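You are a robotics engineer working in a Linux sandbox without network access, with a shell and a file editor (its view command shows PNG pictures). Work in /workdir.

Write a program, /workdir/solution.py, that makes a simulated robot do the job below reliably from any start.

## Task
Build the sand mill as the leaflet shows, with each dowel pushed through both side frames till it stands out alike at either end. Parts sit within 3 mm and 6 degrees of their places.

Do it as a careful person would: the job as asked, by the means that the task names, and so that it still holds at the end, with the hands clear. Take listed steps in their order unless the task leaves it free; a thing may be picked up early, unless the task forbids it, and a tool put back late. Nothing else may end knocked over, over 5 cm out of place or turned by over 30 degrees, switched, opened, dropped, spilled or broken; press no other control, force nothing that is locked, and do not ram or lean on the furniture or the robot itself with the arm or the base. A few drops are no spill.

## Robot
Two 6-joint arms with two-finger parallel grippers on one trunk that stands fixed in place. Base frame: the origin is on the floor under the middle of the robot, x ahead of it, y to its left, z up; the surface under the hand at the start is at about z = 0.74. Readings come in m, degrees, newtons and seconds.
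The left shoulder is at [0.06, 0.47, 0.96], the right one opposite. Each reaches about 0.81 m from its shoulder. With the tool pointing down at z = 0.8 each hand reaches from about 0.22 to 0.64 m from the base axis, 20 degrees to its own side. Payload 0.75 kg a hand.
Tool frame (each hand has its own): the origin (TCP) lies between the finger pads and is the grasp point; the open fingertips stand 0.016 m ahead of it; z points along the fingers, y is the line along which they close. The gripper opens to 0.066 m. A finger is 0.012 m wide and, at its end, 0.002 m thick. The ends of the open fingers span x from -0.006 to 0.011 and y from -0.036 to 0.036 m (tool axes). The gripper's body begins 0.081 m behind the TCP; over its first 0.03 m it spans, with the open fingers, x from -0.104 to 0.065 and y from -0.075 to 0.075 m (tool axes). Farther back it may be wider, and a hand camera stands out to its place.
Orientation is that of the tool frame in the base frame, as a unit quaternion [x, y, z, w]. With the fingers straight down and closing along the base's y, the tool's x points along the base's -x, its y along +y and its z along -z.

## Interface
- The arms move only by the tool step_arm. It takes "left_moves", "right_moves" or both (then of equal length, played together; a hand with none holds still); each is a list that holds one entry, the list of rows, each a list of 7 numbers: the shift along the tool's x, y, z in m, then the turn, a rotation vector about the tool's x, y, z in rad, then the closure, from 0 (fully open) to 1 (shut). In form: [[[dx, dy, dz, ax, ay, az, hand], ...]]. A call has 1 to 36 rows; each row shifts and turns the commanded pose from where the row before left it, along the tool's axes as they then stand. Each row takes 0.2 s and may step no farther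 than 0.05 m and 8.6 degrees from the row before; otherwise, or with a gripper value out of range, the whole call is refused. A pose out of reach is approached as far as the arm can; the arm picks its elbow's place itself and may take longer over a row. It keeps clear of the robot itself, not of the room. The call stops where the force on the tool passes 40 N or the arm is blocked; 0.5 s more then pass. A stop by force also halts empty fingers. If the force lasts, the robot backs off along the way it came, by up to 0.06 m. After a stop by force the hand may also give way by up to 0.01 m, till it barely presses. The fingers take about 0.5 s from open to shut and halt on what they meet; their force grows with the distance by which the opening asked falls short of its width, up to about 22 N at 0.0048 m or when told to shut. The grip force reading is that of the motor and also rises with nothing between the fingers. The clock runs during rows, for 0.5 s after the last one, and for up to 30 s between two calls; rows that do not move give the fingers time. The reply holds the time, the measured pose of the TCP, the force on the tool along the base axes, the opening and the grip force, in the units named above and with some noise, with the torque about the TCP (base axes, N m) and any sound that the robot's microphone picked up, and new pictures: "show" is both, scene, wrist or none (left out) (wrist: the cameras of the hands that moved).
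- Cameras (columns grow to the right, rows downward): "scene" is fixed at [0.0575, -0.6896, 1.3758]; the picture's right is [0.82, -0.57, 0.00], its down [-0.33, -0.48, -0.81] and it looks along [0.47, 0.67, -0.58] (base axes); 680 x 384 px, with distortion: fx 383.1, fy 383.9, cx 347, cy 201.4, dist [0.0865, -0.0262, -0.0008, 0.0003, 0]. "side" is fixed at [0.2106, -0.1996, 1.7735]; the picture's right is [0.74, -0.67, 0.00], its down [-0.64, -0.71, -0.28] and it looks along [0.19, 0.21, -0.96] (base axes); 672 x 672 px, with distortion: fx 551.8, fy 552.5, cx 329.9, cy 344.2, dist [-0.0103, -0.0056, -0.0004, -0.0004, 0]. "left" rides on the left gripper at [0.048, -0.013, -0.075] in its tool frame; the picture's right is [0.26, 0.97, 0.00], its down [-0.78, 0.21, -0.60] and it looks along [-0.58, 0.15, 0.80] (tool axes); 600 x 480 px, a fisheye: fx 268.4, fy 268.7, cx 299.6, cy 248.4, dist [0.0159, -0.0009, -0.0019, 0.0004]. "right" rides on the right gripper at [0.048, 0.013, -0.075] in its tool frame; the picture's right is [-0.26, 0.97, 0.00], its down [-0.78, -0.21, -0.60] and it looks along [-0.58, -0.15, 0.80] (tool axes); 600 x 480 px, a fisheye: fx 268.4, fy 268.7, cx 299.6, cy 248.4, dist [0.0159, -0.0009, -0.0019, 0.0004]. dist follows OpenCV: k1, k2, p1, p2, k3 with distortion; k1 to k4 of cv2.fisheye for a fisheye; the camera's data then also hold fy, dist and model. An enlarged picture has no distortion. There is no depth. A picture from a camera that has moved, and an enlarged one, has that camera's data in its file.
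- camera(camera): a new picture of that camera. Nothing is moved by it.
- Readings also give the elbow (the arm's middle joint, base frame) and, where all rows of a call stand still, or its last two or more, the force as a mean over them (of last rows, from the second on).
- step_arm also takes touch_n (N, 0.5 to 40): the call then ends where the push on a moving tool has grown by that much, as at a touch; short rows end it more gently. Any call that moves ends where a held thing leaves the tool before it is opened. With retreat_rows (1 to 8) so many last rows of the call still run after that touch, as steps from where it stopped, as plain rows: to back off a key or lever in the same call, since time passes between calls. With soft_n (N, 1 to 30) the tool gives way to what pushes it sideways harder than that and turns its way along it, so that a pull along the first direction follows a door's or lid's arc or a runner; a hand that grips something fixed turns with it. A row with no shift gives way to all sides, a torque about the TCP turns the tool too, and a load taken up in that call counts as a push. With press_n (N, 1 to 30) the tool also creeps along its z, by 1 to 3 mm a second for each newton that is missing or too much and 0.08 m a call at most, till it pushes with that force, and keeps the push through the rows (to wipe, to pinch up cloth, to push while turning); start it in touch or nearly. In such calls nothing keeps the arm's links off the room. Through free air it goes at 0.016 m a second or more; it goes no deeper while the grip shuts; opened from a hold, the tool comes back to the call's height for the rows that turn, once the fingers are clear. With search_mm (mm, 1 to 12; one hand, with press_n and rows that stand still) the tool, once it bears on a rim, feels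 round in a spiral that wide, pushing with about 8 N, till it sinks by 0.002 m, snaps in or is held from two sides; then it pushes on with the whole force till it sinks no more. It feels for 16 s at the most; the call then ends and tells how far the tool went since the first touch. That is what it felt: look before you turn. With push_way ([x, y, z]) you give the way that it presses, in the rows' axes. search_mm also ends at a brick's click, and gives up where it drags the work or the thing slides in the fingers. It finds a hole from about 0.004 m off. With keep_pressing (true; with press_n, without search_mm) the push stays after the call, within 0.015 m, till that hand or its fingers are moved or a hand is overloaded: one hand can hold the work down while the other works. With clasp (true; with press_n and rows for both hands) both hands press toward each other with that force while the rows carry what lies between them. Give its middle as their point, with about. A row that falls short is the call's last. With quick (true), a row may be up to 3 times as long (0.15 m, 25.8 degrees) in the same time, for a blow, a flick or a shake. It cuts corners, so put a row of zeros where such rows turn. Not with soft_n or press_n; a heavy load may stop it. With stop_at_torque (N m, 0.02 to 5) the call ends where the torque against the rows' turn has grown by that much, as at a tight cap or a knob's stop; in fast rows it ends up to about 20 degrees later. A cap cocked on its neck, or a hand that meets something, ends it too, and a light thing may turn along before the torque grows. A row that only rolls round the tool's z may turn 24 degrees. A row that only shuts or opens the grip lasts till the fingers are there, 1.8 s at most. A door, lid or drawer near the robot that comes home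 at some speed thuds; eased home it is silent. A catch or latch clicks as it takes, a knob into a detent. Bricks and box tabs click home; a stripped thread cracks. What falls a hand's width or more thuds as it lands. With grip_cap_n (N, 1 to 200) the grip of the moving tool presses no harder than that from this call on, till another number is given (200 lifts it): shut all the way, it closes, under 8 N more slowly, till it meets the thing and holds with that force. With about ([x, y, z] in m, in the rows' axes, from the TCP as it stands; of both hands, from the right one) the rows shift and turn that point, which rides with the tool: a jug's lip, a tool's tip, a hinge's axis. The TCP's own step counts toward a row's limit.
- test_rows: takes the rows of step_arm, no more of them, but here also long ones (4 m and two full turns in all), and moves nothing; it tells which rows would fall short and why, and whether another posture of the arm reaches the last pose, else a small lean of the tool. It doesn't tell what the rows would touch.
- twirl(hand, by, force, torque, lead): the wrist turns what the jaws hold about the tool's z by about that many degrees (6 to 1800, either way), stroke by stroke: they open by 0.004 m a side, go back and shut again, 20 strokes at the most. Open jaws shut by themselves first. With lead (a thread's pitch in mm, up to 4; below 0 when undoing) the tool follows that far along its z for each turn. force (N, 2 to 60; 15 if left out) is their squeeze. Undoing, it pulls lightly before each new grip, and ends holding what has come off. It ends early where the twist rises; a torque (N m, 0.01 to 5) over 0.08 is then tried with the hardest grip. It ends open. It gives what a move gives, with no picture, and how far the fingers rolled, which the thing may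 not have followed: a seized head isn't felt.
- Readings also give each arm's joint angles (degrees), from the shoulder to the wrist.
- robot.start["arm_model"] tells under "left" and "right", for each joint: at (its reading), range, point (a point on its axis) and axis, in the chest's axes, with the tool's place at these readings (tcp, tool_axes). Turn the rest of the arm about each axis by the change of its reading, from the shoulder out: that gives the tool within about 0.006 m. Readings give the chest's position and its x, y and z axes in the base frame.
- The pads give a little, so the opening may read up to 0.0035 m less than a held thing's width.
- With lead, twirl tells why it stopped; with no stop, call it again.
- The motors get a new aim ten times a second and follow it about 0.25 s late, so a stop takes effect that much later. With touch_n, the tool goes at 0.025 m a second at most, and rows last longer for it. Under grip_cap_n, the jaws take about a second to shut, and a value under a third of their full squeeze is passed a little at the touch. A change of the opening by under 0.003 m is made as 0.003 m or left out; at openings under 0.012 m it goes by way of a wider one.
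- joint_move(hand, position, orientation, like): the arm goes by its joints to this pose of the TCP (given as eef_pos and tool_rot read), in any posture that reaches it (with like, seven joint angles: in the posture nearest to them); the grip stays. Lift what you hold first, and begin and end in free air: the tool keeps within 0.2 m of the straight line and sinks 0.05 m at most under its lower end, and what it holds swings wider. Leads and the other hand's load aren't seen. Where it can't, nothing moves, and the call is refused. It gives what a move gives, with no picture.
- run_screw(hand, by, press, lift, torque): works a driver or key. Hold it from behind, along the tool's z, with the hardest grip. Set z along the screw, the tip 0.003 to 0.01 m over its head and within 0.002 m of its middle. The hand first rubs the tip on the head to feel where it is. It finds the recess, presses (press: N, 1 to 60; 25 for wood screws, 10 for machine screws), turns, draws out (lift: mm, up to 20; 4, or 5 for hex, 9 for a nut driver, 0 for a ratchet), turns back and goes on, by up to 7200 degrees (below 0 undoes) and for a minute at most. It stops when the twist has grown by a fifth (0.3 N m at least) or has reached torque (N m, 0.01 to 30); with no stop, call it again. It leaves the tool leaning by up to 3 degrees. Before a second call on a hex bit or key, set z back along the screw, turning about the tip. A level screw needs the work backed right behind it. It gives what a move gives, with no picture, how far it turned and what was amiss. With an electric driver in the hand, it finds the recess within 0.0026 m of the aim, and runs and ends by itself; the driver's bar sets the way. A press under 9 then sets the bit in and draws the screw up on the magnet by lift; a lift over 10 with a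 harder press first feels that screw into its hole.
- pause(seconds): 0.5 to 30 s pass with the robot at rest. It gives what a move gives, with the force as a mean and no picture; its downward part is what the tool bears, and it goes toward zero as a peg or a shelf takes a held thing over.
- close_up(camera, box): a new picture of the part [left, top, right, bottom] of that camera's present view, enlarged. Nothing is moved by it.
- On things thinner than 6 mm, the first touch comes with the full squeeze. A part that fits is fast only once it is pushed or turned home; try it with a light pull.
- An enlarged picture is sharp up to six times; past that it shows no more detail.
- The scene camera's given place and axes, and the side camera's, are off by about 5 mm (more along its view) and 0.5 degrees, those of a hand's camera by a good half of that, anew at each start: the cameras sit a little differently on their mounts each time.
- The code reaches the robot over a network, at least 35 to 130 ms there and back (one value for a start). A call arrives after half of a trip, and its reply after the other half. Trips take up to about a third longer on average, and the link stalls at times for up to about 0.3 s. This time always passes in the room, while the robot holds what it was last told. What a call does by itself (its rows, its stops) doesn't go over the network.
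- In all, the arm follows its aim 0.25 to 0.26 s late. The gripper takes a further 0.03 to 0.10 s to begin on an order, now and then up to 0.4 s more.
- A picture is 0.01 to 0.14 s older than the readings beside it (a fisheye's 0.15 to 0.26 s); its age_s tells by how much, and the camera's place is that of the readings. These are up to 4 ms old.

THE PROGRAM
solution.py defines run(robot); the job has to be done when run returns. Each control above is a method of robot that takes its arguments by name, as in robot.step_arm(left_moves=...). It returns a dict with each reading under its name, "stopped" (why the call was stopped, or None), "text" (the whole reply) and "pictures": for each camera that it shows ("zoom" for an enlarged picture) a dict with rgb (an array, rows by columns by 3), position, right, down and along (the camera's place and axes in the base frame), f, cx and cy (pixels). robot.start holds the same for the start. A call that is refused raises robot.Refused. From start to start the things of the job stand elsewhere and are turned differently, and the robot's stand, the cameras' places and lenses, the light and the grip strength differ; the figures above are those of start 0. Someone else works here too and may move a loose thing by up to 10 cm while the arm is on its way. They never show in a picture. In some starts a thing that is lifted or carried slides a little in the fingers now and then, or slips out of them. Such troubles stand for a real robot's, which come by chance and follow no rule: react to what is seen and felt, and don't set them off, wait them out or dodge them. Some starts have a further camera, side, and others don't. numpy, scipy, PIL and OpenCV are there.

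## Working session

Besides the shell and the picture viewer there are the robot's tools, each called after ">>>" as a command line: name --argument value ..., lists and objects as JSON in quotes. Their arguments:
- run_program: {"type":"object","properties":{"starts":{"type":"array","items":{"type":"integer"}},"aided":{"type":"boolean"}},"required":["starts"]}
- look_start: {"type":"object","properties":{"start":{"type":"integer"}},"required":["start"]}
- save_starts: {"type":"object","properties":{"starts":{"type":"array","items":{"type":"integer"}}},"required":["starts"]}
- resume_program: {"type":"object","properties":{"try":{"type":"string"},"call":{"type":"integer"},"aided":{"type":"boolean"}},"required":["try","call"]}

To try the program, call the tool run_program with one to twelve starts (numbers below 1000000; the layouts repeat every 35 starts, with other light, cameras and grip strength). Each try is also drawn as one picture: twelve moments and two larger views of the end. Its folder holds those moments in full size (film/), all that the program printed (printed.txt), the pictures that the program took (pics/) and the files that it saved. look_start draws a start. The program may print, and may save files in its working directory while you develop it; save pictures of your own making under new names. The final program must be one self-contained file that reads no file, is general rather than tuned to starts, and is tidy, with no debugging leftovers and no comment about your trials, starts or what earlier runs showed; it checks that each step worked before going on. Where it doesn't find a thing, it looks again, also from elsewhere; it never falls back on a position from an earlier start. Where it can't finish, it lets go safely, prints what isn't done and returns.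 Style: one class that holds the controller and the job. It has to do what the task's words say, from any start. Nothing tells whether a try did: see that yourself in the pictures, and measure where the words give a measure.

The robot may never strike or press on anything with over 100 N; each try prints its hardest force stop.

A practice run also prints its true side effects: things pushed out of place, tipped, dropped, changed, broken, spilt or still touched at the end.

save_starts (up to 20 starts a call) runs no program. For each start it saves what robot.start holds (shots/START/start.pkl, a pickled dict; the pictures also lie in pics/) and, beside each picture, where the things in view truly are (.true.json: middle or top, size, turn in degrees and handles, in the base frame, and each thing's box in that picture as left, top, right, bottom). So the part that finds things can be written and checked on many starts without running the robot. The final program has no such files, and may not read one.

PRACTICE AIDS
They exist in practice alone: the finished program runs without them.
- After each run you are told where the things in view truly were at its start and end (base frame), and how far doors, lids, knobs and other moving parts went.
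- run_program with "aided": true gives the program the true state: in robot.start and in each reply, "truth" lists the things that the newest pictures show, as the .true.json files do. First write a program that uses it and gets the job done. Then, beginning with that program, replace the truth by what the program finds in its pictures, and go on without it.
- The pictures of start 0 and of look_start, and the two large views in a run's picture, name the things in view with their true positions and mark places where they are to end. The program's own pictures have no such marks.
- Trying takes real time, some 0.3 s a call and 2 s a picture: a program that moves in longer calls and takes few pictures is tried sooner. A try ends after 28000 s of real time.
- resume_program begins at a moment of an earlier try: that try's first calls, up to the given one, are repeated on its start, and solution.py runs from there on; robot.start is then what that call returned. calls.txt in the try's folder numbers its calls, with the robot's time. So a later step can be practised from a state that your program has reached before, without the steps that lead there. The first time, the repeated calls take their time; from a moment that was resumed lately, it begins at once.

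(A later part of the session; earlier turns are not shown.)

```bash
cd /workdir && cat src/a_head.py src/d_holds.py src/c_vision.py
```

```text
"""Builds the sand mill with two arms and their hand cameras.

Pictures are matched against models of the parts. One Kalman filter keeps the poses of all parts
together with the errors of both arms, so that each picture also calibrates the arm that took it.
"""
from contextlib import suppress
from functools import partial
from itertools import product

import cv2
import numpy as np
from scipy.sparse.csgraph import dijkstra
from scipy.spatial import ConvexHull
from scipy.spatial.transform import Rotation

cv2.setNumThreads(1)
MM = 1e-3
DEG = np.pi / 180
X, Y, Z = np.eye(3)
TABLE_TOP = 0.74


# ---------------------------------------------------------------- rigid motions
# Poses are 4 x 4 matrices; most of these functions also take stacks of them.

def spin(axis, angle):
    """The turn about axis 0, 1 or 2."""
    turn = np.zeros(np.shape(angle) + (3, 3))
    a, b = (axis + 1) % 3, (axis + 2) % 3
    turn[..., axis, axis] = 1
    turn[..., a, a] = turn[..., b, b] = np.cos(angle)
    turn[..., b, a] = np.sin(angle)
    turn[..., a, b] = -turn[..., b, a]
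    return turn


def pose(place=(0, 0, 0), turn=np.eye(3)):
    T = np.zeros(np.broadcast_shapes(np.shape(place)[:-1], turn.shape[:-2]) + (4, 4))
    T[..., :3, :3], T[..., :3, 3], T[..., 3, 3] = turn, place, 1
    return T


def shift(x=0, y=0, z=0):
    """A pure shift, given in millimetres."""
    return pose(np.stack(np.broadcast_arrays(x, y, z), -1) * MM)


def about(axis, degrees):
    return pose(turn=spin(axis, np.asarray(degrees) * DEG))


def inv(T):
    back = np.swapaxes(T[..., :3, :3], -1, -2)
    return pose(-(back @ T[..., :3, 3:])[..., 0], back)


def apply(T, points):
    moved = np.asarray(points) @ np.swapaxes(T[..., :3, :3], -1, -2)
    return moved + (T[..., :3, 3] if np.ndim(points) == 1 else T[..., None, :3, 3])


def exp(step):
    """The pose of a six-vector of shift and rotation vector."""
    return pose(step[..., :3], Rotation.from_rotvec(step[..., 3:]).as_matrix())


def log(T):
    return np.concatenate([T[..., :3, 3], Rotation.from_matrix(T[..., :3, :3]).as_rotvec()], -1)


def adjoint(T):
    """Maps a small motion given in T's own axes to the axes that T is given in."""
    A = np.zeros((6, 6))
    A[:3, :3] = A[3:, 3:] = T[:3, :3]
    A[:3, 3:] = np.cross(T[:3, 3], T[:3, :3].T).T
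    return A


def norm(v):
    return np.sqrt(np.einsum("...i,...i", v, v))


def unit(v):
    return v / np.maximum(norm(v), 1e-12)[..., None]


def nearest(turns, T):
    """The one of these turns that is most like the pose's."""
    return turns[np.einsum("kij,ij->k", turns[:, :3, :3], T[:3, :3]).argmax()]


def spread(mm, degrees):
    """A six-by-six covariance from deviations of place and turn (one value or three each)."""
    return np.diag(np.r_[np.broadcast_to(mm, 3) * MM, np.broadcast_to(degrees, 3) * DEG] ** 2)


# ---------------------------------------------------------------- ways to hold the parts

SLACK = 14


def pinches(points, closing, way, width, bite, tilts, cost=0.0, rolls=(0, 180)):
    """Holds that close along an axis on one of these points. The fingers come along the given way, or
    tilted about that axis, and their tips reach past the point by the bite."""
    axes = pose(turn=np.column_stack([np.cross(closing, way), closing, way]))
    pad = np.array([3.5, 0, 16 - bite])
    return [(shift(*point) @ axes @ about(1, tilt) @ about(2, roll) @ shift(*-pad), width, pad * MM, cost)
            for point in points for tilt in tilts for roll in rolls]


def hold_set(kind, holds, axis=None, flip=None):
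    """Keeps the holds in which the hand is clear of the part. A round part has an axis; flip is an axis
    about which half a turn leaves the part as it was."""
    own = boxes_of([(SHAPES[kind], np.eye(4))])
    kept = []
    for hold in holds:
        balls = hand_balls("left", min(hold[1] + SLACK, FULL_OPENING))
        if (box_gaps(apply(hold[0], balls[:, :3]), own) - balls[:, 3]).min() > 1.5 * MM:
            kept.append(hold)
    return dict(zip(("tool", "width", "pad", "cost"), map(np.array, zip(*kept))), axis=axis, flip=flip)


def symmetries(kind, step=10):
    holds = HOLDS[kind]
    turns = np.eye(4)[None] if holds["axis"] is None else about(holds["axis"], np.arange(0, 360, step))
    return turns if holds["flip"] is None else np.concatenate([turns, turns @ about(holds["flip"], 180)])


def wheel_holds(kind):
    return hold_set(kind, pinches([(0, 0, 22)], Y, -Z, 38, 6, [0], rolls=[0])
                    + pinches([(0, -16, 0)], X, Y, 56, 8, (0, 20, 40), 1), axis=1, flip=2)


def cup_holds(kind, height, bite):
    return hold_set(kind, pinches([(0, 0, height)], X, -Z, 54, bite, range(0, 181, 15)), axis=2)


# The dowel's first hold is the one that it is pushed in with: at its very end, the camera facing its tip.
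HOLDS = {
    "base": hold_set("base", pinches([(0, 37.8, -5)], Y, -Z, 36.4, 4, range(-45, 46, 15))
                     + pinches([(-25, 37.8, -5), (25, 37.8, -5)], Y, -Z, 36.4, 4, range(-45, 46, 15), 1.5)
                     + pinches([(78.3, 0, -5)], X, -Z, 47.4, 4, range(-45, 46, 15), 1.5), flip=2),
    "tray": hold_set("tray", pinches([(0, 0, 21.5)], Y, -Z, 38, 4.5, range(-60, 61, 15))
                     + pinches([(-32, 0, 21), (32, 0, 21)], Y, -Z, 38, 5, range(-60, 61, 30), 1)
                     + pinches([(52.7, 0, 23)], X, -Z, 2.6, 5, range(-45, 46, 15), 2)
                     + pinches([(-32, 0, 8), (32, 0, 8)], Y, Z, 38, 5, (-30, 0, 30), 1)
                     + pinches([(-32, 16, 13.5), (32, 16, 13.5)], Z, -Y, 27, 5, (-30, 0, 30), 1), flip=2),
    "frame": hold_set("frame", pinches([(-10, 0, 90)], Y, -Z, 6, 8, range(-30, 46, 15))
                      + pinches([(-42, 0, 92), (10, 0, 52)], Y, -Z, 6, 8, range(-30, 46, 15), 1)
                      + pinches([(-74, 0, 120), (74, 0, 120), (-74, 0, 60), (74, 0, 60)], Y, -Z, 6, 8, range(-90, 91, 45), 2)
                      + [hold for way in (Y, -Y) for hold in pinches([(5, 0, 51.5)], Z, way, 31, 1.5, (-20, 0, 20), 5)
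                         + pinches([(74, 0, 90)], X, way, 32, 1.5, (-20, 0, 20), 6)]),
    "deck": hold_set("deck", pinches([(0, 0, 3)], Y, -Z, 54, 6, range(-45, 46, 15))
                     + pinches([(-25, 0, 3), (25, 0, 3)], Y, -Z, 54, 6, range(-45, 46, 15), 1)
                     + pinches([(-14, 22, 3), (-14, -22, 3)], Y, -Z, 10.5, 4, range(-45, 46, 15), 2)
                     + [hold for way in (Z, -Z) for hold in
                        pinches([(-28, 0, 3), (0, 0, 3), (28, 0, 3)], Y, way, 54, 1.5, (0,), 4)]),
    "dowel": hold_set("dowel", pinches([(0, -40.5, 0)], X, -Z, 10, 6.5, [57], rolls=[0])
                      + pinches([(0, 12, 0)], X, -Z, 10, 5, range(-30, 31, 15), 0.3)
                      + pinches([(0, 40, 0)], X, -Z, 10, 5, range(-30, 31, 15), 0.6)
                      + pinches([(0, 25, 0)], X, -Z, 10, 3, range(-30, 31, 15), 1), axis=1, flip=2),
    "yellow": wheel_holds("yellow"), "red": wheel_holds("red"),
    "hopper": cup_holds("hopper", 36, 6), "sieve": cup_holds("sieve", 14, 4)}
# The poses of the tool whose shut fingertips touch the middle of a dowel's end.
FINGERTIPS = shift(y=-48) @ pose(turn=HOLDS["dowel"]["tool"][0, :3, :3]) @ about(1, [0, -20, -10, 10]) @ shift(-8, 0, -16)
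# Above the deck, there is room to grip a dowel till it is so many millimetres short of its place.
SHORT = 5
PUSHING = shift(y=-SHORT) @ HOLDS["dowel"]["tool"][0]
# A dowel is twisted to and fro by so many degrees as it is pushed; by less where there is no room.
SWINGS = (12, 9, 6)
# Through a wheel a dowel is led downhill by so many degrees, on its way in and on its way out.
SLOPE_IN, SLOPE_OUT = 0.7, -1.2
# A wheel waits for its dowel so many millimetres off the middle, its hub close behind the nearer frame.
HUB_REACH = 1.5
# How a frame moves as it leans by one degree in its slots.
LEANING = adjoint(shift(z=-6)) @ np.r_[0, 0, 0, X * DEG]


def straddles(xs, middle, height, opening):
    """Braces from above with open fingers: the tool's pose on the base, for a push along its y; the opening; a cost."""
    return [(shift(x, middle, height) @ about(1, tilt) @ about(0, 180) @ about(2, roll) @ shift(-3.5, 0, -16), opening, 0)
            for x in xs for tilt in range(-30, 31, 15) for roll in (0, 180)]


def props():
    """Braces with shut fingertips against the posts of the far frame."""
    tools = pointing(*np.array(np.meshgrid((-130, -110, -90, -70, -50), (60, 80), (0, 90, 180, 270))).reshape(3, -1))
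    foremost = apply(tools, block(-5.5, 5.5, -2, 2, 0, 0))[..., 1].min(1)
    return [(shift(x, 28 - y, 116) @ tool @ shift(-3.5, 0, -16), 0, 2) for x in (-74, 74) for tool, y in zip(tools, foremost)]


# Bare frames are held by two tabs, each with one finger; once the deck joins them, one touch holds both.
BRACES = {decked: [np.array(column) for column in zip(*braces)] for decked, braces in (
    (False, straddles((-74, 74), 6, 157, 45.6)), (True, straddles((-35, 0, 35), -5.3, 139, FULL_OPENING) + props()))}


# ---------------------------------------------------------------- pictures

# Each material's colour beside the table's, as log(red / green), log(blue / green) and log(brightness);
# then the direction in which its saturation varies, and the deviations along it, across it and in brightness.
COLOURS = np.float32([
    [0.00, 0.00, -0.05, 0, 0.03, 0.03, 0.25],
    [-0.62, -0.13, -0.27, 0, 0.16, 0.04, 0.22],
    [0.25, -0.38, -0.15, -58, 0.10, 0.04, 0.33],
    [0.29, -0.30, -0.95, -52, 0.16, 0.07, 0.38],
    [-0.18, 0.43, -0.53, -50, 0.12, 0.06, 0.22],
    [0.29, -1.25, -0.35, -86, 0.55, 0.05, 0.32],
    [1.08, -0.07, -0.80, 0, 0.42, 0.06, 0.36],
    [0.66, -0.72, -0.50, -68, 0.45, 0.09, 0.45],
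    [-0.62, -0.62, -0.80, 45, 0.36, 0.10, 0.50],
    [0.12, -0.14, -0.05, -50, 0.05, 0.03, 0.30],
    [0.34, -0.49, -0.28, -60, 0.09, 0.04, 0.38],
    [0.30, -0.38, -0.80, -55, 0.15, 0.05, 0.60]])
WHITENING = np.float32(spin(2, -COLOURS[:, 3] * DEG) / COLOURS[:, 4:, None])


def tones(rgb):
    """The three colour measures of each pixel."""
    level = np.log(cv2.GaussianBlur(rgb.astype(np.float32), (0, 0), 0.6) + 10)
    return cv2.transform(level, np.float32([[1, -1, 0], [0, -1, 1], [0.3, 0.5, 0.2]]))


def likeness(tone, material):
    """From 0 to 1: how well these colours suit the material (one for all, or one each)."""
    off = tone - COLOURS[material, :3]
    off = np.einsum("ijk,ik->ij", WHITENING[material], off) if np.ndim(material) else off @ WHITENING[material].T
    return 1 / (1 + np.einsum("...i,...i", off, off) / 8) ** 2


def project(picture, points):
    """Pixels of points that are given in the camera's axes."""
    x, y, z = np.moveaxis(points, -1, 0)
    k = picture.get("dist")
    if picture.get("model") == "fisheye":
        side = np.maximum(np.hypot(x, y), 1e-9)
        angle = np.arctan2(side, z)
        scale = angle * np.polyval([*k[::-1], 1], angle ** 2) / side
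        x, y = x * scale, y * scale
    else:
        x, y = x / np.maximum(z, 1e-3), y / np.maximum(z, 1e-3)
        if k is not None:
            r2 = np.minimum(x * x + y * y, 2)
            scale = np.polyval([k[4], k[1], k[0], 1], r2)
            x, y = (x * scale + 2 * k[2] * x * y + k[3] * (r2 + 2 * x * x),
                    y * scale + 2 * k[3] * x * y + k[2] * (r2 + 2 * y * y))
    return np.stack([x * picture["f"] + picture["cx"], y * picture.get("fy", picture["f"]) + picture["cy"]], -1)


def rays(picture, pixels):
    """Unit directions, in the camera's axes, through these pixels."""
    flat = (np.asarray(pixels, float) - [picture["cx"], picture["cy"]]) / [picture["f"], picture.get("fy", picture["f"])]
    k = picture.get("dist")
    if picture.get("model") == "fisheye":
        angle = seen = np.linalg.norm(flat, axis=-1, keepdims=True)
        for _ in range(3):
            angle = seen / np.polyval([*k[::-1], 1], angle ** 2)
        return np.concatenate([unit(flat) * np.sin(angle), np.cos(angle)], -1)
    true = flat
    for _ in range(0 if k is None else 4):
        true = flat / np.polyval([k[4], k[1], k[0], 1], (true ** 2).sum(-1, keepdims=True))
    return unit(np.concatenate([true, np.ones_like(true[..., :1])], -1))


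def in_view(picture, points, border=4):
    pixels = project(picture, points)
    size = np.array(picture["rgb"].shape[1::-1])
    ahead = points[..., 2] > 0.49 * norm(points)
    return ahead & (pixels >= border).all(-1) & (pixels < size - border).all(-1)


def hidden(points, bodies):
    """Which points (camera's axes) lie behind one of the bodies: (solids, pose, margin)."""
    behind = np.zeros(len(points), bool)
    ways = unit(points)
    for solids, T, margin in bodies:
        eye = -T[:3, 3] @ T[:3, :3]
        for body in solids:
            middle = apply(T, body["middle"])
            along = ways @ middle
            near = np.flatnonzero((middle @ middle - along ** 2 < (body["radius"] + max(margin, 0)) ** 2) & ~behind)
            if not len(near):
                continue
            normals = body["planes"][:, :3]
            rate = points[near] @ T[:3, :3] @ normals.T
            cross = (margin - body["planes"][:, 3] - normals @ eye) / np.where(rate == 0, 1e-12, rate)
            enter = np.where(rate < 0, cross, 0).max(1)
            leave = np.where(rate >= 0, cross, 1).min(1)
            behind[near] = enter < np.minimum(leave, 1)
    return behind


def refracted(edges, eye, pane):
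    """Where a wheel's edges seem to be, for an eye that looks through one of its clear discs."""
    inner, thick, radius = pane
    edges = edges[(np.abs(edges[:, 1]) < inner + thick / 4) | (edges[:, 1] * (eye[1] - edges[:, 1]) > 0)]
    side, sight = np.sign(eye[1]), unit(eye - edges[:, :3])
    cosine, depth = np.maximum(side * sight[:, 1], 1e-6), inner - side * edges[:, 1]
    crossing = edges[:, :3] + sight * (depth / cosine)[:, None]
    through = (norm(crossing[:, ::2]) < radius) & (depth > -thick / 4) & (abs(eye[1]) > inner)
    edges[:, 1] += through * side * thick * (1 - cosine / np.sqrt(1.25 + cosine ** 2))
    return edges


def apparent_edges(form, eye):
    """A part's edge samples for an eye (in the part's axes), with the outlines of its turned faces."""
    if "pane" in form:
        return refracted(form["edges"], eye, form["pane"])
    stand = form["stand"][:3, :3]
    eye = eye @ stand / MM
    rows = [form["edges"]]
    for r0, z0, r1, z1, material in form["cones"]:
        slope = (r1 - r0) / (z1 - z0)
        cosine = (r0 + slope * (eye[2] - z0)) / max(np.hypot(eye[0], eye[1]), 1e-6)
        for s in (1, -1) if abs(cosine) < 0.98 else ():
            out, across = spin(2, np.arctan2(eye[1], eye[0]) + s * np.arccos(cosine))[:, :2].T
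            normal = unit(out - slope * Z)
            front, back = (stand @ (normal - 0.2 * s * across), 6 * r0 * MM, material), (
                stand @ (normal + 0.2 * s * across), 0, material)
            line = straight_edge(stand @ (r0 * out + z0 * Z), stand @ (r1 * out + z1 * Z), front, back, 2)
            line[:, :3] *= MM
            rows.append(line)
    return np.vstack(rows)


def marks(picture, form, T, bodies, most=500):
    """The edge samples that a part at pose T (camera's axes) shows in a picture."""
    eye = -T[:3, 3] @ T[:3, :3]
    edges = apparent_edges(form, eye)
    sight = eye - edges[:, :3]
    faces = edges[:, 6:].reshape(-1, 2, 5)
    across = unit(np.cross(edges[:, 3:6], sight))
    facing = np.einsum("ijk,ik->ij", faces[..., :3], sight) > 0
    inward = unit(np.einsum("ijk,ijk->ij", faces[..., :3], faces[:, ::-1, :3])[..., None] * faces[..., :3]
                  - faces[:, ::-1, :3])
    reach = np.einsum("ijk,ik->ij", inward, across) * faces[..., 3]
    width = np.abs(reach) * facing * picture["f"] / np.linalg.norm(sight, axis=1)[:, None]
    points = apply(T, edges[:, :3])
    smooth = facing.all(1) & (np.einsum("ij,ij->i", faces[:, 0, :3], faces[:, 1, :3]) > 0.6) & form["turned"]
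    keep = np.flatnonzero((width.max(1) > 2) & ~smooth & in_view(picture, points))
    keep = keep[~hidden(points[keep], [(form["solids"], T, -0.3 * MM), *bodies])]
    if len(keep) < 16:
        return None
    keep = keep[np.linspace(0, len(keep) - 1, min(most, len(keep))).astype(int)]
    edges, faces, points, width = edges[keep], faces[keep], points[keep], width[keep]
    index, first = np.arange(len(keep)), width.argmax(1)
    pixel = project(picture, points)
    rate = np.stack([project(picture, points + 1e-5 * axis) - pixel for axis in T[:3, :3].T], -1) / 1e-5
    along = unit(np.einsum("ijk,ik->ij", rate, edges[:, 3:6]))
    normal = np.c_[along[:, 1], -along[:, 0]]
    push = np.einsum("ij,ijk->ik", normal, rate)
    away = -np.sign(np.einsum("ij,ij->i", push, inward[keep, first]))[:, None]
    push, other = push * away, width[index, 1 - first]
    return {"point": edges[:, :3], "pixel": pixel, "normal": normal * away,
            "rate": np.c_[push, np.cross(edges[:, :3], push)],
            "inner": faces[index, first, 4].astype(int),
            "outer": np.where(other > 3, faces[index, 1 - first, 4], -1).astype(int),
            "weight": np.where((other > 0.5) & (other < 2.5), 0.4, 1.0)}


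def edge_scores(picture, seen, reach):
    """Across each edge sample, pixel by pixel: how much it looks like that edge, and the exact offset."""
    normal = seen["normal"]
    steps = np.arange(-reach - 3, reach + 4)[None, :, None]
    line = seen["pixel"][:, None] + steps * normal[:, None]
    tone = sum(cv2.remap(picture["tone"], (line + k * (normal[:, ::-1] * [1, -1])[:, None]).astype(np.float32),
                         None, cv2.INTER_LINEAR, borderMode=cv2.BORDER_REPLICATE) for k in (-1.5, 0, 1.5)) / 3
    level = np.exp(tone @ np.float32([[0.7, -0.3, -0.3], [-0.2, -0.2, 0.8], [1, 1, 1]]))
    change = np.linalg.norm(level[:, 2:] - level[:, :-2], axis=2)
    before, here, after = change[:, 1:-3], change[:, 2:-2], change[:, 3:-1]
    peak = (here >= before) & (here > after)
    offset = np.arange(-reach, reach + 1) + peak * (after - before) / np.maximum(2 * (2 * here - before - after), 1e-6)
    row, at = np.nonzero(peak & (here > 0.02))
    inner = likeness((tone[row, at + 1] + tone[row, at]) / 2, seen["inner"][row])
    outside = (tone[row, at + 5] + tone[row, at + 6]) / 2
    outer = np.where(seen["outer"][row] >= 0, likeness(outside, seen["outer"][row]), 0.6)
    contrast = (here[row, at] / np.linalg.norm(level[row, at + 3], axis=1)) ** 2
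    score = np.zeros(here.shape, np.float32)
    score[row, at] = contrast / (contrast + 0.06 ** 2) * np.minimum(2 * inner, 1) * np.minimum(0.15 + 1.7 * outer, 1)
    return score, offset


def soften(score, width):
    """Lets each peak reach sideways, falling off over about that many pixels."""
    soft = score.copy()
    for k in range(1, min(int(2 * width) + 1, score.shape[1])):
        fall = np.float32(np.exp(-0.5 * (k / width) ** 2))
        np.maximum(soft[:, k:], score[:, :-k] * fall, out=soft[:, k:])
        np.maximum(soft[:, :-k], score[:, k:] * fall, out=soft[:, :-k])
    return soft


def best_step(seen, score, root, dice):
    """The small motion, drawn from the spread root @ root.T, that lays most samples on edges."""
    reach = score.shape[1] // 2
    rate = (seen["rate"] @ root).astype(np.float32)
    rows = np.arange(len(rate)) * score.shape[1]
    leverage = np.einsum("ij,ji->i", rate, np.linalg.solve(rate.T @ rate + 30 * np.eye(6), rate.T))
    weight = np.minimum(1 + leverage / leverage.mean(), 8)
    mean, scatter = np.zeros(6), 1.3 * np.eye(6)
    for count in (900, 400, 300, 300):
        tries = mean + dice.standard_normal((count, 6)) @ scatter.T
        tries[0] = mean
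        width = np.clip(0.2 * np.linalg.norm(rate @ scatter, axis=1).mean(), 1.0, 6.0)
        at = np.clip(np.rint(tries.astype(np.float32) @ rate.T) + reach, 0, 2 * reach).astype(np.int32)
        merit = soften(score, width).ravel()[at + rows] @ (weight / weight.sum()) - 0.002 * (tries ** 2).sum(1)
        elite = tries[np.argsort(-merit)[:16]]
        mean = elite[0]
        scatter = np.linalg.cholesky(0.5 * np.cov(elite.T) + 0.04 * scatter @ scatter.T)
    return root @ mean


def fit(picture, form, T, doubt, bodies=(), seed=0, rounds=3):
    """Lays a part onto a picture, from a guess T (camera's axes) with covariance doubt (part's axes).

    Gives the pose, its squared distance from the guess in deviations, the share of edge samples that were found
    (of all, and of those that fix the worst-found direction), their number and middle, and what they alone say
    about a small motion from that pose (information matrix and vector).
    Blur may shift all edges outward or inward alike; that shift is fitted too."""
    dice = np.random.default_rng(seed)
    guess, prior = T, np.linalg.inv(doubt)
    root = np.linalg.cholesky(doubt)
    for turn in range(rounds):
        seen = marks(picture, form, T, bodies, 250 if turn < rounds - 1 else 600)
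        if seen is None:
            return None
        sway = np.linalg.norm(seen["rate"] @ root, axis=1)
        reach = int(np.clip(3 * np.percentile(sway, 80) + 3, 5, 110))
        score, offset = edge_scores(picture, seen, reach)
        step = best_step(seen, score, root, dice) if reach > 6 else np.zeros(6)
        rate, index, drift, bias = seen["rate"], np.arange(len(score)), log(inv(guess) @ T), 0.0
        for width in (2.5, 1.8, 1.3, 1.0, 0.8, 0.7):
            miss = offset - bias - (rate @ step)[:, None]
            pull = score * np.exp(-0.5 * np.minimum((miss / width) ** 2, 50))
            at = pull.argmax(1)
            weight = pull[index, at] * seen["weight"]
            weight = weight / (0.5 ** 2 * max(1, weight.sum() / 40))
            common = weight / (weight.sum() + 1 / 0.3 ** 2)
            weighted = (rate - common @ rate).T * weight
            matrix, vector = weighted @ rate, weighted @ offset[index, at]
            step = np.linalg.solve(matrix + prior, vector - prior @ drift)
            bias = common @ (offset[index, at] - rate @ step)
        T = T @ exp(step)
        root = np.linalg.cholesky(np.linalg.inv(prior + matrix * 0.003 * 20 ** turn))
    found = score[index, at] * (np.abs(offset[index, at] - bias - rate @ step) < 1.2)
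    drift = log(inv(guess) @ T)
    hoped, got = ((rate.T * w * seen["weight"]) @ rate + np.linalg.inv(spread(0.7, 1.5)) for w in (1, found))
    return {"pose": T, "surprise": drift @ prior @ drift, "share": np.average(found, weights=seen["weight"]),
            "weakest": np.linalg.eigvals(np.linalg.solve(hoped, got)).real.min(), "count": len(found),
            "middle": seen["point"].mean(0), "matrix": matrix, "vector": vector - matrix @ step, "jolted": False}


def refit(picture, form, T, doubt, jolt, bodies):
    """Like fit; where the result is poor, it looks farther afield and takes what is clearly better."""
    def merit(found):
        return found["share"] + 0.5 * found["weakest"] - min(found["surprise"], 60) / 150

    near = fit(picture, form, T, doubt, bodies)
    if near is None or (near["share"] > 0.6 and near["weakest"] > 0.35 and near["surprise"] < 25):
        return near
    far = max(filter(None, (fit(picture, form, T, doubt + jolt, bodies, seed) for seed in range(3))), key=merit, default=near)
    margin = 0.06 + 1.2 / np.sqrt(min(near["count"], far["count"])) * (near["surprise"] < 25)
    return dict(far, jolted=True) if far["share"] > 0.5 and merit(far) > merit(near) + margin else near


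def table_tone(picture, tone, camera):
    """The commonest colour among the pixels that look onto the table, the dark gripper aside."""
    grid = np.stack(np.meshgrid(np.linspace(0.27, 0.65, 60), np.linspace(-0.5, 0.5, 120), TABLE_TOP), -1).reshape(-1, 3)
    points = apply(inv(camera), grid)
    column, row = project(picture, points[in_view(picture, points)]).T.astype(int)
    samples = tone[row, column]
    samples = samples[samples[:, 2] > np.percentile(samples[:, 2], 90) - 0.6]
    some = samples[::max(1, len(samples) // 200)]
    close = norm((samples - some[:, None]) / [0.04, 0.04, 0.15]) < 1
    return samples[close[close.sum(1).argmax()]].mean(0)
```

```bash
cd /workdir && cat src/g_plan.py src/f_sight.py
```

```text
    # ------------------------------------------------------------ finding room

    def things(self, but=()):
        """The shapes of all that stands on the table."""
        return [(SHAPES[kind], self.place(name)) for name, kind in self.kind.items()
                if name not in but and self.parent[name] not in HANDS]

    def other_arm(self, hand, but=()):
        """The shapes of the other arm and its load."""
        load = self.held(OTHER[hand])
        return self.arm_shapes(OTHER[hand]) + ([] if load in (None, *but) else [(SHAPES[self.kind[load]], self.place(load))])

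    def surroundings(self, hand=None, but=()):
        """The shapes of the furniture and the things, and, for a hand, of the other arm and its load.
        While something is still to be found, the table is taken to be filled up to its height."""
        shapes = [(FURNITURE, np.eye(4)), *self.things(but)]
        height = 190 if self.missing("frame") or not self.surveyed else 60 * bool(self.missing(*HOLDS))
        return shapes + ([(UNKNOWN, shift(z=height)), *self.other_arm(hand, but)] if hand else [])

    def obstacles(self, hand=None, but=(), more=()):
        return boxes_of([*self.surroundings(hand, but), *more])

    def gaps(self, hand, q, boxes, opening=None):
        """For each posture, how near the arm comes to the boxes: as it is now, or empty and opened so far."""
        balls, load = hand_balls(hand, self.opening[hand] if opening is None else opening), self.held(hand)
        if load and opening is None:
            points = apply(self.local[load], SHAPES[self.kind[load]]["points"])
            balls = np.vstack([balls, np.c_[points, np.zeros(len(points))]])
        _, elbow, wrist, T = chain(q + self.offsets[hand])
        forearm = elbow[..., None, :] + np.linspace(0, 0.85, 6)[:, None] * (wrist - elbow)[..., None, :]
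        points = apply(self.place(hand + " stand"), np.concatenate([apply(T, balls[:, :3]), forearm], -2))
        return (box_gaps(points, boxes) - np.r_[balls[:, 3], [0.04] * 6]).min(-1)

    def leeway(self, hand, q, opening):
        """For each posture, how much nearer to its body the robot would let the hand come. It goes by its own readings."""
        balls = hand_balls(hand, opening)
        points = apply(forward(q), balls[:, :3]) + self.shoulder[hand]
        return (box_gaps(points, boxes_of([(BODY, np.eye(4))])) - balls[:, 3]).min(-1) - 9 * MM

    def load_risk(self, hand, q):
        """What it would cost if a load slipped in these postures: from high up, by the table's edge, or onto the mill."""
        name = self.held(hand)
        if name is None:
            return np.zeros(q.shape[:-1])
        points = apply(self.tool(hand, q) @ self.local[name], SHAPES[self.kind[name]]["points"].mean(0))
        edge = (points[..., :2] @ self.table[:, :2].T + self.table[:, 2]).max(-1)
        risk = 4 * np.clip(1 + edge / 0.1, 0, 2) ** 2 + np.maximum(points[..., 2] - TABLE_TOP, 0) * (20 if name in WHEELS else 8)
        if self.fitted:
            beside = (np.abs(apply(inv(self.place("base")), points)[..., :2]) - [0.1, 0.055]).max(-1)
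            risk += 3 * np.clip(1 - beside / 0.05, 0, 1)
        return risk

    def waypoints(self, hand, ends, count):
        """Postures that a way between two might lead by: near either one, or somewhere between them."""
        tools = self.tool(hand, ends)
        up, back = np.array([(25, 0), (50, 0), (90, 0), (150, 0), (0, 50), (50, 70)]).T[..., None]
        near = (shift(z=up) @ tools @ shift(z=-back)).reshape(-1, 4, 4)
        share = np.clip(self.dice.uniform(-0.4, 1.4, (2, count, 1)), 0, 1)
        mixed = ends[0] + share[0] * (ends[1] - ends[0])
        mixed += self.dice.normal(0, 1, (count, 6)) * self.dice.uniform(0, 1, (count, 1)) * [20, 10, 15, 15, 15, 30] * DEG
        places = tools[0, :3, 3] + share[1] * (tools[1] - tools[0])[:3, 3] + self.dice.normal(0, 0.06, (count, 3)) * [1, 1, 0]
        places[:, 2] += self.dice.uniform(0, 0.25, count)
        turned = pose(places, self.tool(hand, mixed)[:, :3, :3])
        mixed[:, 1] -= self.dice.uniform(5, 50, count) * DEG
        nodes = np.vstack([self.joints(hand, np.concatenate([near, turned])), mixed[:count // 2], PARKED[hand]])
        return nodes[np.isfinite(strain(nodes))]

    def route(self, hand, goal, rounds=3):
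        """Postures to go by, so that the arm keeps its distance all the way; None if none are found.
        Close to either end it may be about as near to a thing as it is there."""
        ends, groups = np.array([self.q[hand], goal]), {}
        for shape in self.surroundings(hand):
            room = self.gaps(hand, ends, boxes_of([shape])).clip(max=CLEARANCE + 2 * MM)
            groups.setdefault(tuple(room // (4 * MM)), []).append(shape)
        tools, groups = self.tool(hand, ends), [(boxes, self.gaps(hand, ends, boxes)) for boxes in map(boxes_of, groups.values())]

        def clear(q):
            apart = norm((self.tool(hand, q)[:, None] - tools)[..., :3, :] @ [0.05, 0.05, 0.05, 1])
            return np.all([*(self.gaps(hand, q, boxes) > (room - give + slope * apart).min(1).clip(max=clearance)
                             for boxes, room in groups),
                           self.load_risk(hand, q) < self.load_risk(hand, ends).max() + daring,
                           wrist_reach(q) > min(wrist_reach(ends).min(), 0.07) - 0.01], 0)

        for count, give, slope, clearance, daring in ROUTE_ROUNDS[:rounds]:
            nodes = self.waypoints(hand, ends, count)
            nodes = np.vstack([ends, nodes[clear(nodes)]])
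            lengths, middles = (np.abs(nodes - nodes[:, None]) * [3, 3, 2, 1, 1, 1]).max(-1) + 0.5, (nodes + nodes[:, None]) / 2
            risk, centres = self.load_risk(hand, middles), forward(middles)[..., :3, 3]
            costs = lengths * (1 + risk + (risk.diagonal() + risk.diagonal()[:, None]) / 2)
            places = centres.diagonal().T
            samples, checked = np.float32([centres, (centres + places) / 2, (centres + places[:, None]) / 2]), set()
            for _ in range(count):
                distances, before = dijkstra(costs, indices=1, return_predecessors=True)
                if np.isinf(distances[0]):
                    break
                stops = [0]
                while stops[-1] != 1:
                    stops.append(before[stops[-1]])
                legs = {*zip(stops, stops[1:])}
                for a, b in legs - checked:
                    path = between(nodes[a], nodes[b], int(lengths[a, b] * 12))
                    blocked = path[~clear(path)]
                    if len(blocked):
                        # Other legs that lead past the same place are likely to be blocked too.
                        near = norm(samples - np.float32(forward(blocked[len(blocked) // 2])[:3, 3])).min(0)
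                        costs *= 1 + 0.5 * np.exp(-(near / 0.05) ** 2)
                        costs[a, b] = costs[b, a] = np.inf
                    else:
                        checked.add((a, b))
                if legs <= checked:
                    return nodes[stops[1:]]
        return None

    def efforts(self, hand, tools, widths, extra, boxes, away):
        """The cost of working at each tool pose: with open fingers from behind, and laden along `away`."""
        backs = tools @ shift(z=-np.array([0, 20, 60]).reshape((3,) + (1,) * (tools.ndim - 2)))
        q = self.joints(hand, np.concatenate([backs, (pose(backing(tools, away)) @ tools)[None]]))
        cost = strain(q).mean(0) + extra + 0.6 * (1 + tools[..., 2, 2])
        cost[~(np.abs(q - q[0]).max((0, -1)) < 40 * DEG) | (backs[2, ..., 2, 3] < TABLE_TOP + 0.02)] = np.inf
        for posture in self.shunned[hand]:
            cost += 5 * np.exp(-np.nan_to_num(np.abs(q - posture)[..., :5].max(-1).min(0) / (15 * DEG)) ** 2)
        cost[cost > np.sort(cost, None)[:1500][-1]] = np.inf
        widths = np.broadcast_to(widths, cost.shape)
        for width in np.unique(widths[np.isfinite(cost)]):
            some = np.isfinite(cost) & (widths == width)
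            opening = min(width + SLACK, FULL_OPENING)
            gap = np.minimum(self.gaps(hand, q[:, some], boxes, opening).min(0), self.leeway(hand, q[:2, some], opening).min(0))
            cost[some] += np.where(gap > -2 * MM, 2 * np.maximum(1 - gap / (6 * MM), 0) ** 2 + 8 * (gap < 0.5 * MM), np.inf)
        return cost

    def scatter(self, hand, tools):
        """A cost for the finest work: the straighter the elbow, the less exactly the arm comes to rest."""
        return 6 * np.nan_to_num(np.maximum(75 * DEG - self.joints(hand, tools)[..., 2], 0) / (30 * DEG)) ** 2

    def worth(self, name, targets, away, hands=HANDS, extra=0):
        """For each hand and hold, the cost of putting the part at the best of these targets."""
        kind = self.kind[name]
        holds, boxes = HOLDS[kind], self.obstacles(but=[name])
        tools = targets[:, None, None] @ symmetries(kind)[:, None] @ holds["tool"]
        extra = np.reshape(extra, (-1, 1, 1)) + holds["cost"]
        return {hand: self.efforts(hand, tools, holds["width"], extra + (0 if hand in hands else np.inf), boxes, away)
                .min((0, 1)) for hand in HANDS}

    def passes(self, kind, giver, tool, width, value):
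        """The cost of each hold (symmetry by hold) for the hand that takes over from one at that tool pose."""
        holds, boxes = HOLDS[kind], boxes_of(hand_shapes(giver, tool, width + SLACK))
        tools = symmetries(kind, 15)[:, None] @ holds["tool"]
        cost = np.zeros(tools.shape[:2]) + value + holds["cost"] / 2
        for j in np.flatnonzero(np.isfinite(value)):
            balls = hand_balls(OTHER[giver], min(holds["width"][j] + SLACK, FULL_OPENING))
            gap = (box_gaps(apply(tools[:, j], balls[:, :3]), boxes) - balls[:, 3]).min(-1)
            cost[:, j] += np.where(gap > 12 * MM, 4 + 2 * np.maximum(1 - gap / 0.05, 0), np.inf)
        return cost

    def with_passes(self, kind, value, rounds):
        """The worth of each hold if the part may be passed from hand to hand first."""
        holds = HOLDS[kind]
        for _ in range(rounds):
            value = {hand: np.minimum(value[hand], holds["cost"] + [self.passes(kind, hand, tool, width, value[OTHER[hand]]).min()
                                                                    for tool, width in zip(holds["tool"], holds["width"])])
                     for hand in HANDS}
        return value

    def best_grasp(self, name, value, hands):
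        """The cost, the hand, the hold and the tool's pose (in the part's axes), and how far that is askew."""
        kind = self.kind[name]
        holds, boxes = HOLDS[kind], self.obstacles()
        best = (np.inf, None, None, None, None)
        for skew in range(0, 37, 6):
            if best[0] < skew ** 2 / 12 + min((value[hand].min() for hand in hands), default=0):
                break
            reaches = holds["width"] / 2 * np.sin(skew * DEG) < 16.5 - holds["pad"][:, 2] / MM
            penalty = np.where(reaches, skew ** 2 / 12, np.inf)
            askew = pose(holds["pad"]) @ about(0, sorted({skew, -skew}))[:, None] @ pose(-holds["pad"])
            grasps = (symmetries(kind)[:, None] @ holds["tool"])[:, None] @ askew
            for hand in hands:
                cost = self.efforts(hand, self.place(name) @ grasps, holds["width"], value[hand] + penalty, boxes, LIFT * Z)
                i, k, j = np.unravel_index(cost.argmin(), cost.shape)
                if cost[i, k, j] < best[0]:
                    best = (cost[i, k, j], hand, j, grasps[i, k, j], askew[k, j])
        return best

    # ------------------------------------------------------------ looking

    def arm_shapes(self, hand):
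        """The fingers, the palm and the links of an arm, each with its pose."""
        stand = self.place(hand + " stand")
        turns, elbow = chain(self.q[hand] + self.offsets[hand])[:2]
        return hand_shapes(hand, self.place(hand), self.opening[hand]) + [
            (LINK, stand @ pose(elbow, turns[2])), (LINK, stand @ pose(turn=turns[1]))]

    def screens(self, hand, camera, but=()):
        """All that may hide something from a hand's camera at that pose."""
        back, own = inv(camera), self.local[hand + " camera"]
        bodies = [(FINGERS[s]["solids"], inv(own) @ shift(y=s * self.opening[hand] / 2), 2 * MM) for s in (1, -1)]
        bodies += [(form["solids"], back @ T, 2 * MM) for form, T in self.arm_shapes(OTHER[hand])]
        return bodies + [(SHAPES[kind]["solids"], back @ self.place(name), 0.3 * MM)
                         for name, kind in self.kind.items() if name not in but]

    def develop(self, hand, picture):
        tone = tones(picture["rgb"])
        if hand not in self.table_tone:
            self.table_tone[hand] = table_tone(picture, tone, self.place(hand + " camera"))
        exposure = np.float32([0, 0, 0 if picture.get("model") == "fisheye" else 0.2])
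        return dict(picture, hand=hand, tone=tone - self.table_tone[hand] + exposure)

    def slip(self, name, mm, degrees):
        """The spread of a held part's motion between the pads, in its own axes."""
        change = adjoint(inv(self.local[name]) @ shift(3.5, 0, 11))
        return change @ spread(mm * np.array([1, 0.2, 1]), degrees * np.array([0.5, 1, 0.5])) @ change.T

    def jolt(self, name):
        """The spread of a part's pose after a slip or a knock."""
        if self.parent[name] in HANDS:
            return spread((0.4, 5, 0.4), 0.5) if name in self.fitted and name in self.dowels else self.slip(name, 7, 10)
        if name in self.frames and name in self.fitted:
            return 9 * np.outer(LEANING, LEANING)
        if self.parent[name] is not None:
            return spread(2, 2)
        roll = np.r_[np.cross(Y, self.place(name)[2, :3]) * 0.028, Y] * 15 * DEG * (self.kind[name] in WHEELS)
        return self.upright(self.place(name), (6, 6, 0.3), (0.2, 0.2, 5)) + np.outer(roll, roll)

    def give(self, name):
        """The spread by which a held dowel may lift and tip the frames that it leads through, and the deck with them."""
        if name not in (*self.frames, "deck") or not {*map(self.held, HANDS)} & {*self.dowels} & {*self.fitted}:
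            return np.zeros((6, 6))
        change = adjoint(inv(self.place(name)) @ self.place("base"))
        return change @ spread((0.1, 0, 1.5), (0, 0.6, 0)) @ change.T

    def match(self, picture, name):
        """Measures a part in a picture just taken. True if it is there, False if not, None if out of sight."""
        camera, form = picture["hand"] + " camera", SHAPES[self.kind[name]]
        guess, doubt = inv(self.place(camera)) @ self.place(name), self.doubt(name, camera) + MODEL_ERROR + self.give(name)
        screens = self.screens(picture["hand"], self.place(camera), but=[name])
        # From across the mill, so little shows of a dowel being pushed in that another could be taken for its end.
        jolt = self.jolt(name) * (self.parent[name] != OTHER[picture["hand"]] or name not in {*self.dowels} & {*self.fitted})
        found = self.last_fit = refit(picture, form, guess, doubt, jolt, screens)
        if found is None:
            return None
        if found["share"] < (0.3 if np.trace(doubt[:3, :3]) < (8 * MM) ** 2 else 0.55):
            return False
        if found["surprise"] > 25:
            if name in self.fitted or found["share"] < 0.7 or found["weakest"] < 0.35 or found["count"] < 100:
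                return False
            self.loosen(name, spread(3, 3))
        if found["jolted"]:
            self.loosen(name, jolt)
        self.absorb(name, camera, found)
        return True

    def absorb(self, name, camera, found):
        """Takes a fit into the filter, blurred by what the models may be off; a large step is taken in two."""
        sight, change = np.r_[inv(found["pose"])[:3, 3] - found["middle"], 0, 0, 0], adjoint(pose(found["middle"]))
        error = change @ (spread(0.1, 0.1) + 0.003 ** 2 * np.outer(sight, sight)) @ change.T + self.give(name)
        blur = np.linalg.inv(np.eye(6) + found["matrix"] @ error)
        for weight in (0.03, 1):
            step = log(inv(self.place(name)) @ self.place(camera) @ found["pose"])
            if weight == 1 or norm(step[3:]) > 1.5 * DEG:
                self.learn(self.rates(name, camera), weight * blur @ found["matrix"],
                           weight * blur @ (found["vector"] + found["matrix"] @ step))

    def look(self, hand, *names, close=False, at=None):
        """Measures parts with a hand's camera, and tells for each what match does.
        Then it looks closer at each of them, or at all around one point."""
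        for arm in HANDS:
            self.loosen(arm, spread(0.1, 0.03))
        whole = self.develop(hand, self.robot.camera(camera=hand)["pictures"][hand])
        seen = [self.match(whole, name) for name in names]
        found = [name for name, there in zip(names, seen) if there]
        for name in found if close else ():
            self.look_closer(hand, apply(self.place(name), SHAPES[self.kind[name]]["points"]), [name])
        if at is not None and found:
            self.look_closer(hand, at + 0.03 * np.vstack([np.eye(3), -np.eye(3)]), found)
        return seen

    def look_closer(self, hand, points, names):
        """Measures parts in an enlarged picture of these points, unless they are large enough as they are."""
        lens, points = self.lens[hand], apply(inv(self.place(hand + " camera")), points)
        pixels = project(lens, points[in_view(lens, points)])
        if len(pixels) < 4 or np.ptp(pixels, axis=0).max() > 260:
            return
        half = max(np.ptp(pixels, axis=0).max() / 2 + 12, 60)
        middle = np.clip((pixels.min(0) + pixels.max(0)) / 2, half, np.array(lens["rgb"].shape[1::-1]) - half - 1)
        box = [int(v) for v in (*(middle - half), *(middle + half))]
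        picture = self.develop(hand, self.robot.close_up(camera=hand, box=box)["pictures"]["zoom"])
        for name in names:
            self.match(picture, name)

    def insight(self, hand, tool, name):
        """How much a picture from that pose of the tool would tell about a part."""
        camera = tool @ self.local[hand + " camera"]
        seen = marks(self.lens[hand], SHAPES[self.kind[name]], inv(camera) @ self.place(name),
                     self.screens(hand, camera, but=[name]), 200)
        if seen is None:
            return 0.0
        matrix = seen["rate"].T @ seen["rate"] / max(1, len(seen["rate"]) / 40)
        return 0.5 * np.linalg.slogdet(np.eye(6) + spread(1, 1) @ np.linalg.solve(np.eye(6) + matrix @ MODEL_ERROR, matrix))[1]

    def viewpoints(self, hand, focus, names, keep_clear=()):
        """Postures from which a hand's camera shows these parts well, the best first; with no parts, new ones from afar."""
        ranges = ((-180, 10, -180, 180), (180, 85, 180, 280)) if names else ((-180, 0, -180, 280), (180, 50, 180, 400))
        azimuth, tilt, roll, distance = self.dice.uniform(*ranges, (1500, 4)).T
        eye = self.local[hand + " camera"][:3, 3] / MM
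        tools = pose(focus) @ pointing(azimuth, tilt, roll) @ shift(0.15 * distance - eye[0], -eye[1], -distance - eye[2])
        if names:
            tools[0] = self.place(hand)
        q = self.joints(hand, tools)
        cost = strain(q) + 0.3 * np.abs(np.abs(q - self.q[hand]).max(1) - (0 if names else 1.2))
        some = np.argsort(cost)[:min(300, np.isfinite(cost).sum())]
        if len(some):
            some = some[self.gaps(hand, q[some], self.obstacles(hand, more=keep_clear)) > CLEARANCE][:40]
        gain = [sum(self.insight(hand, tools[k], name) for name in names) for k in some]
        return q[some[np.argsort(cost[some] - gain)]]
```

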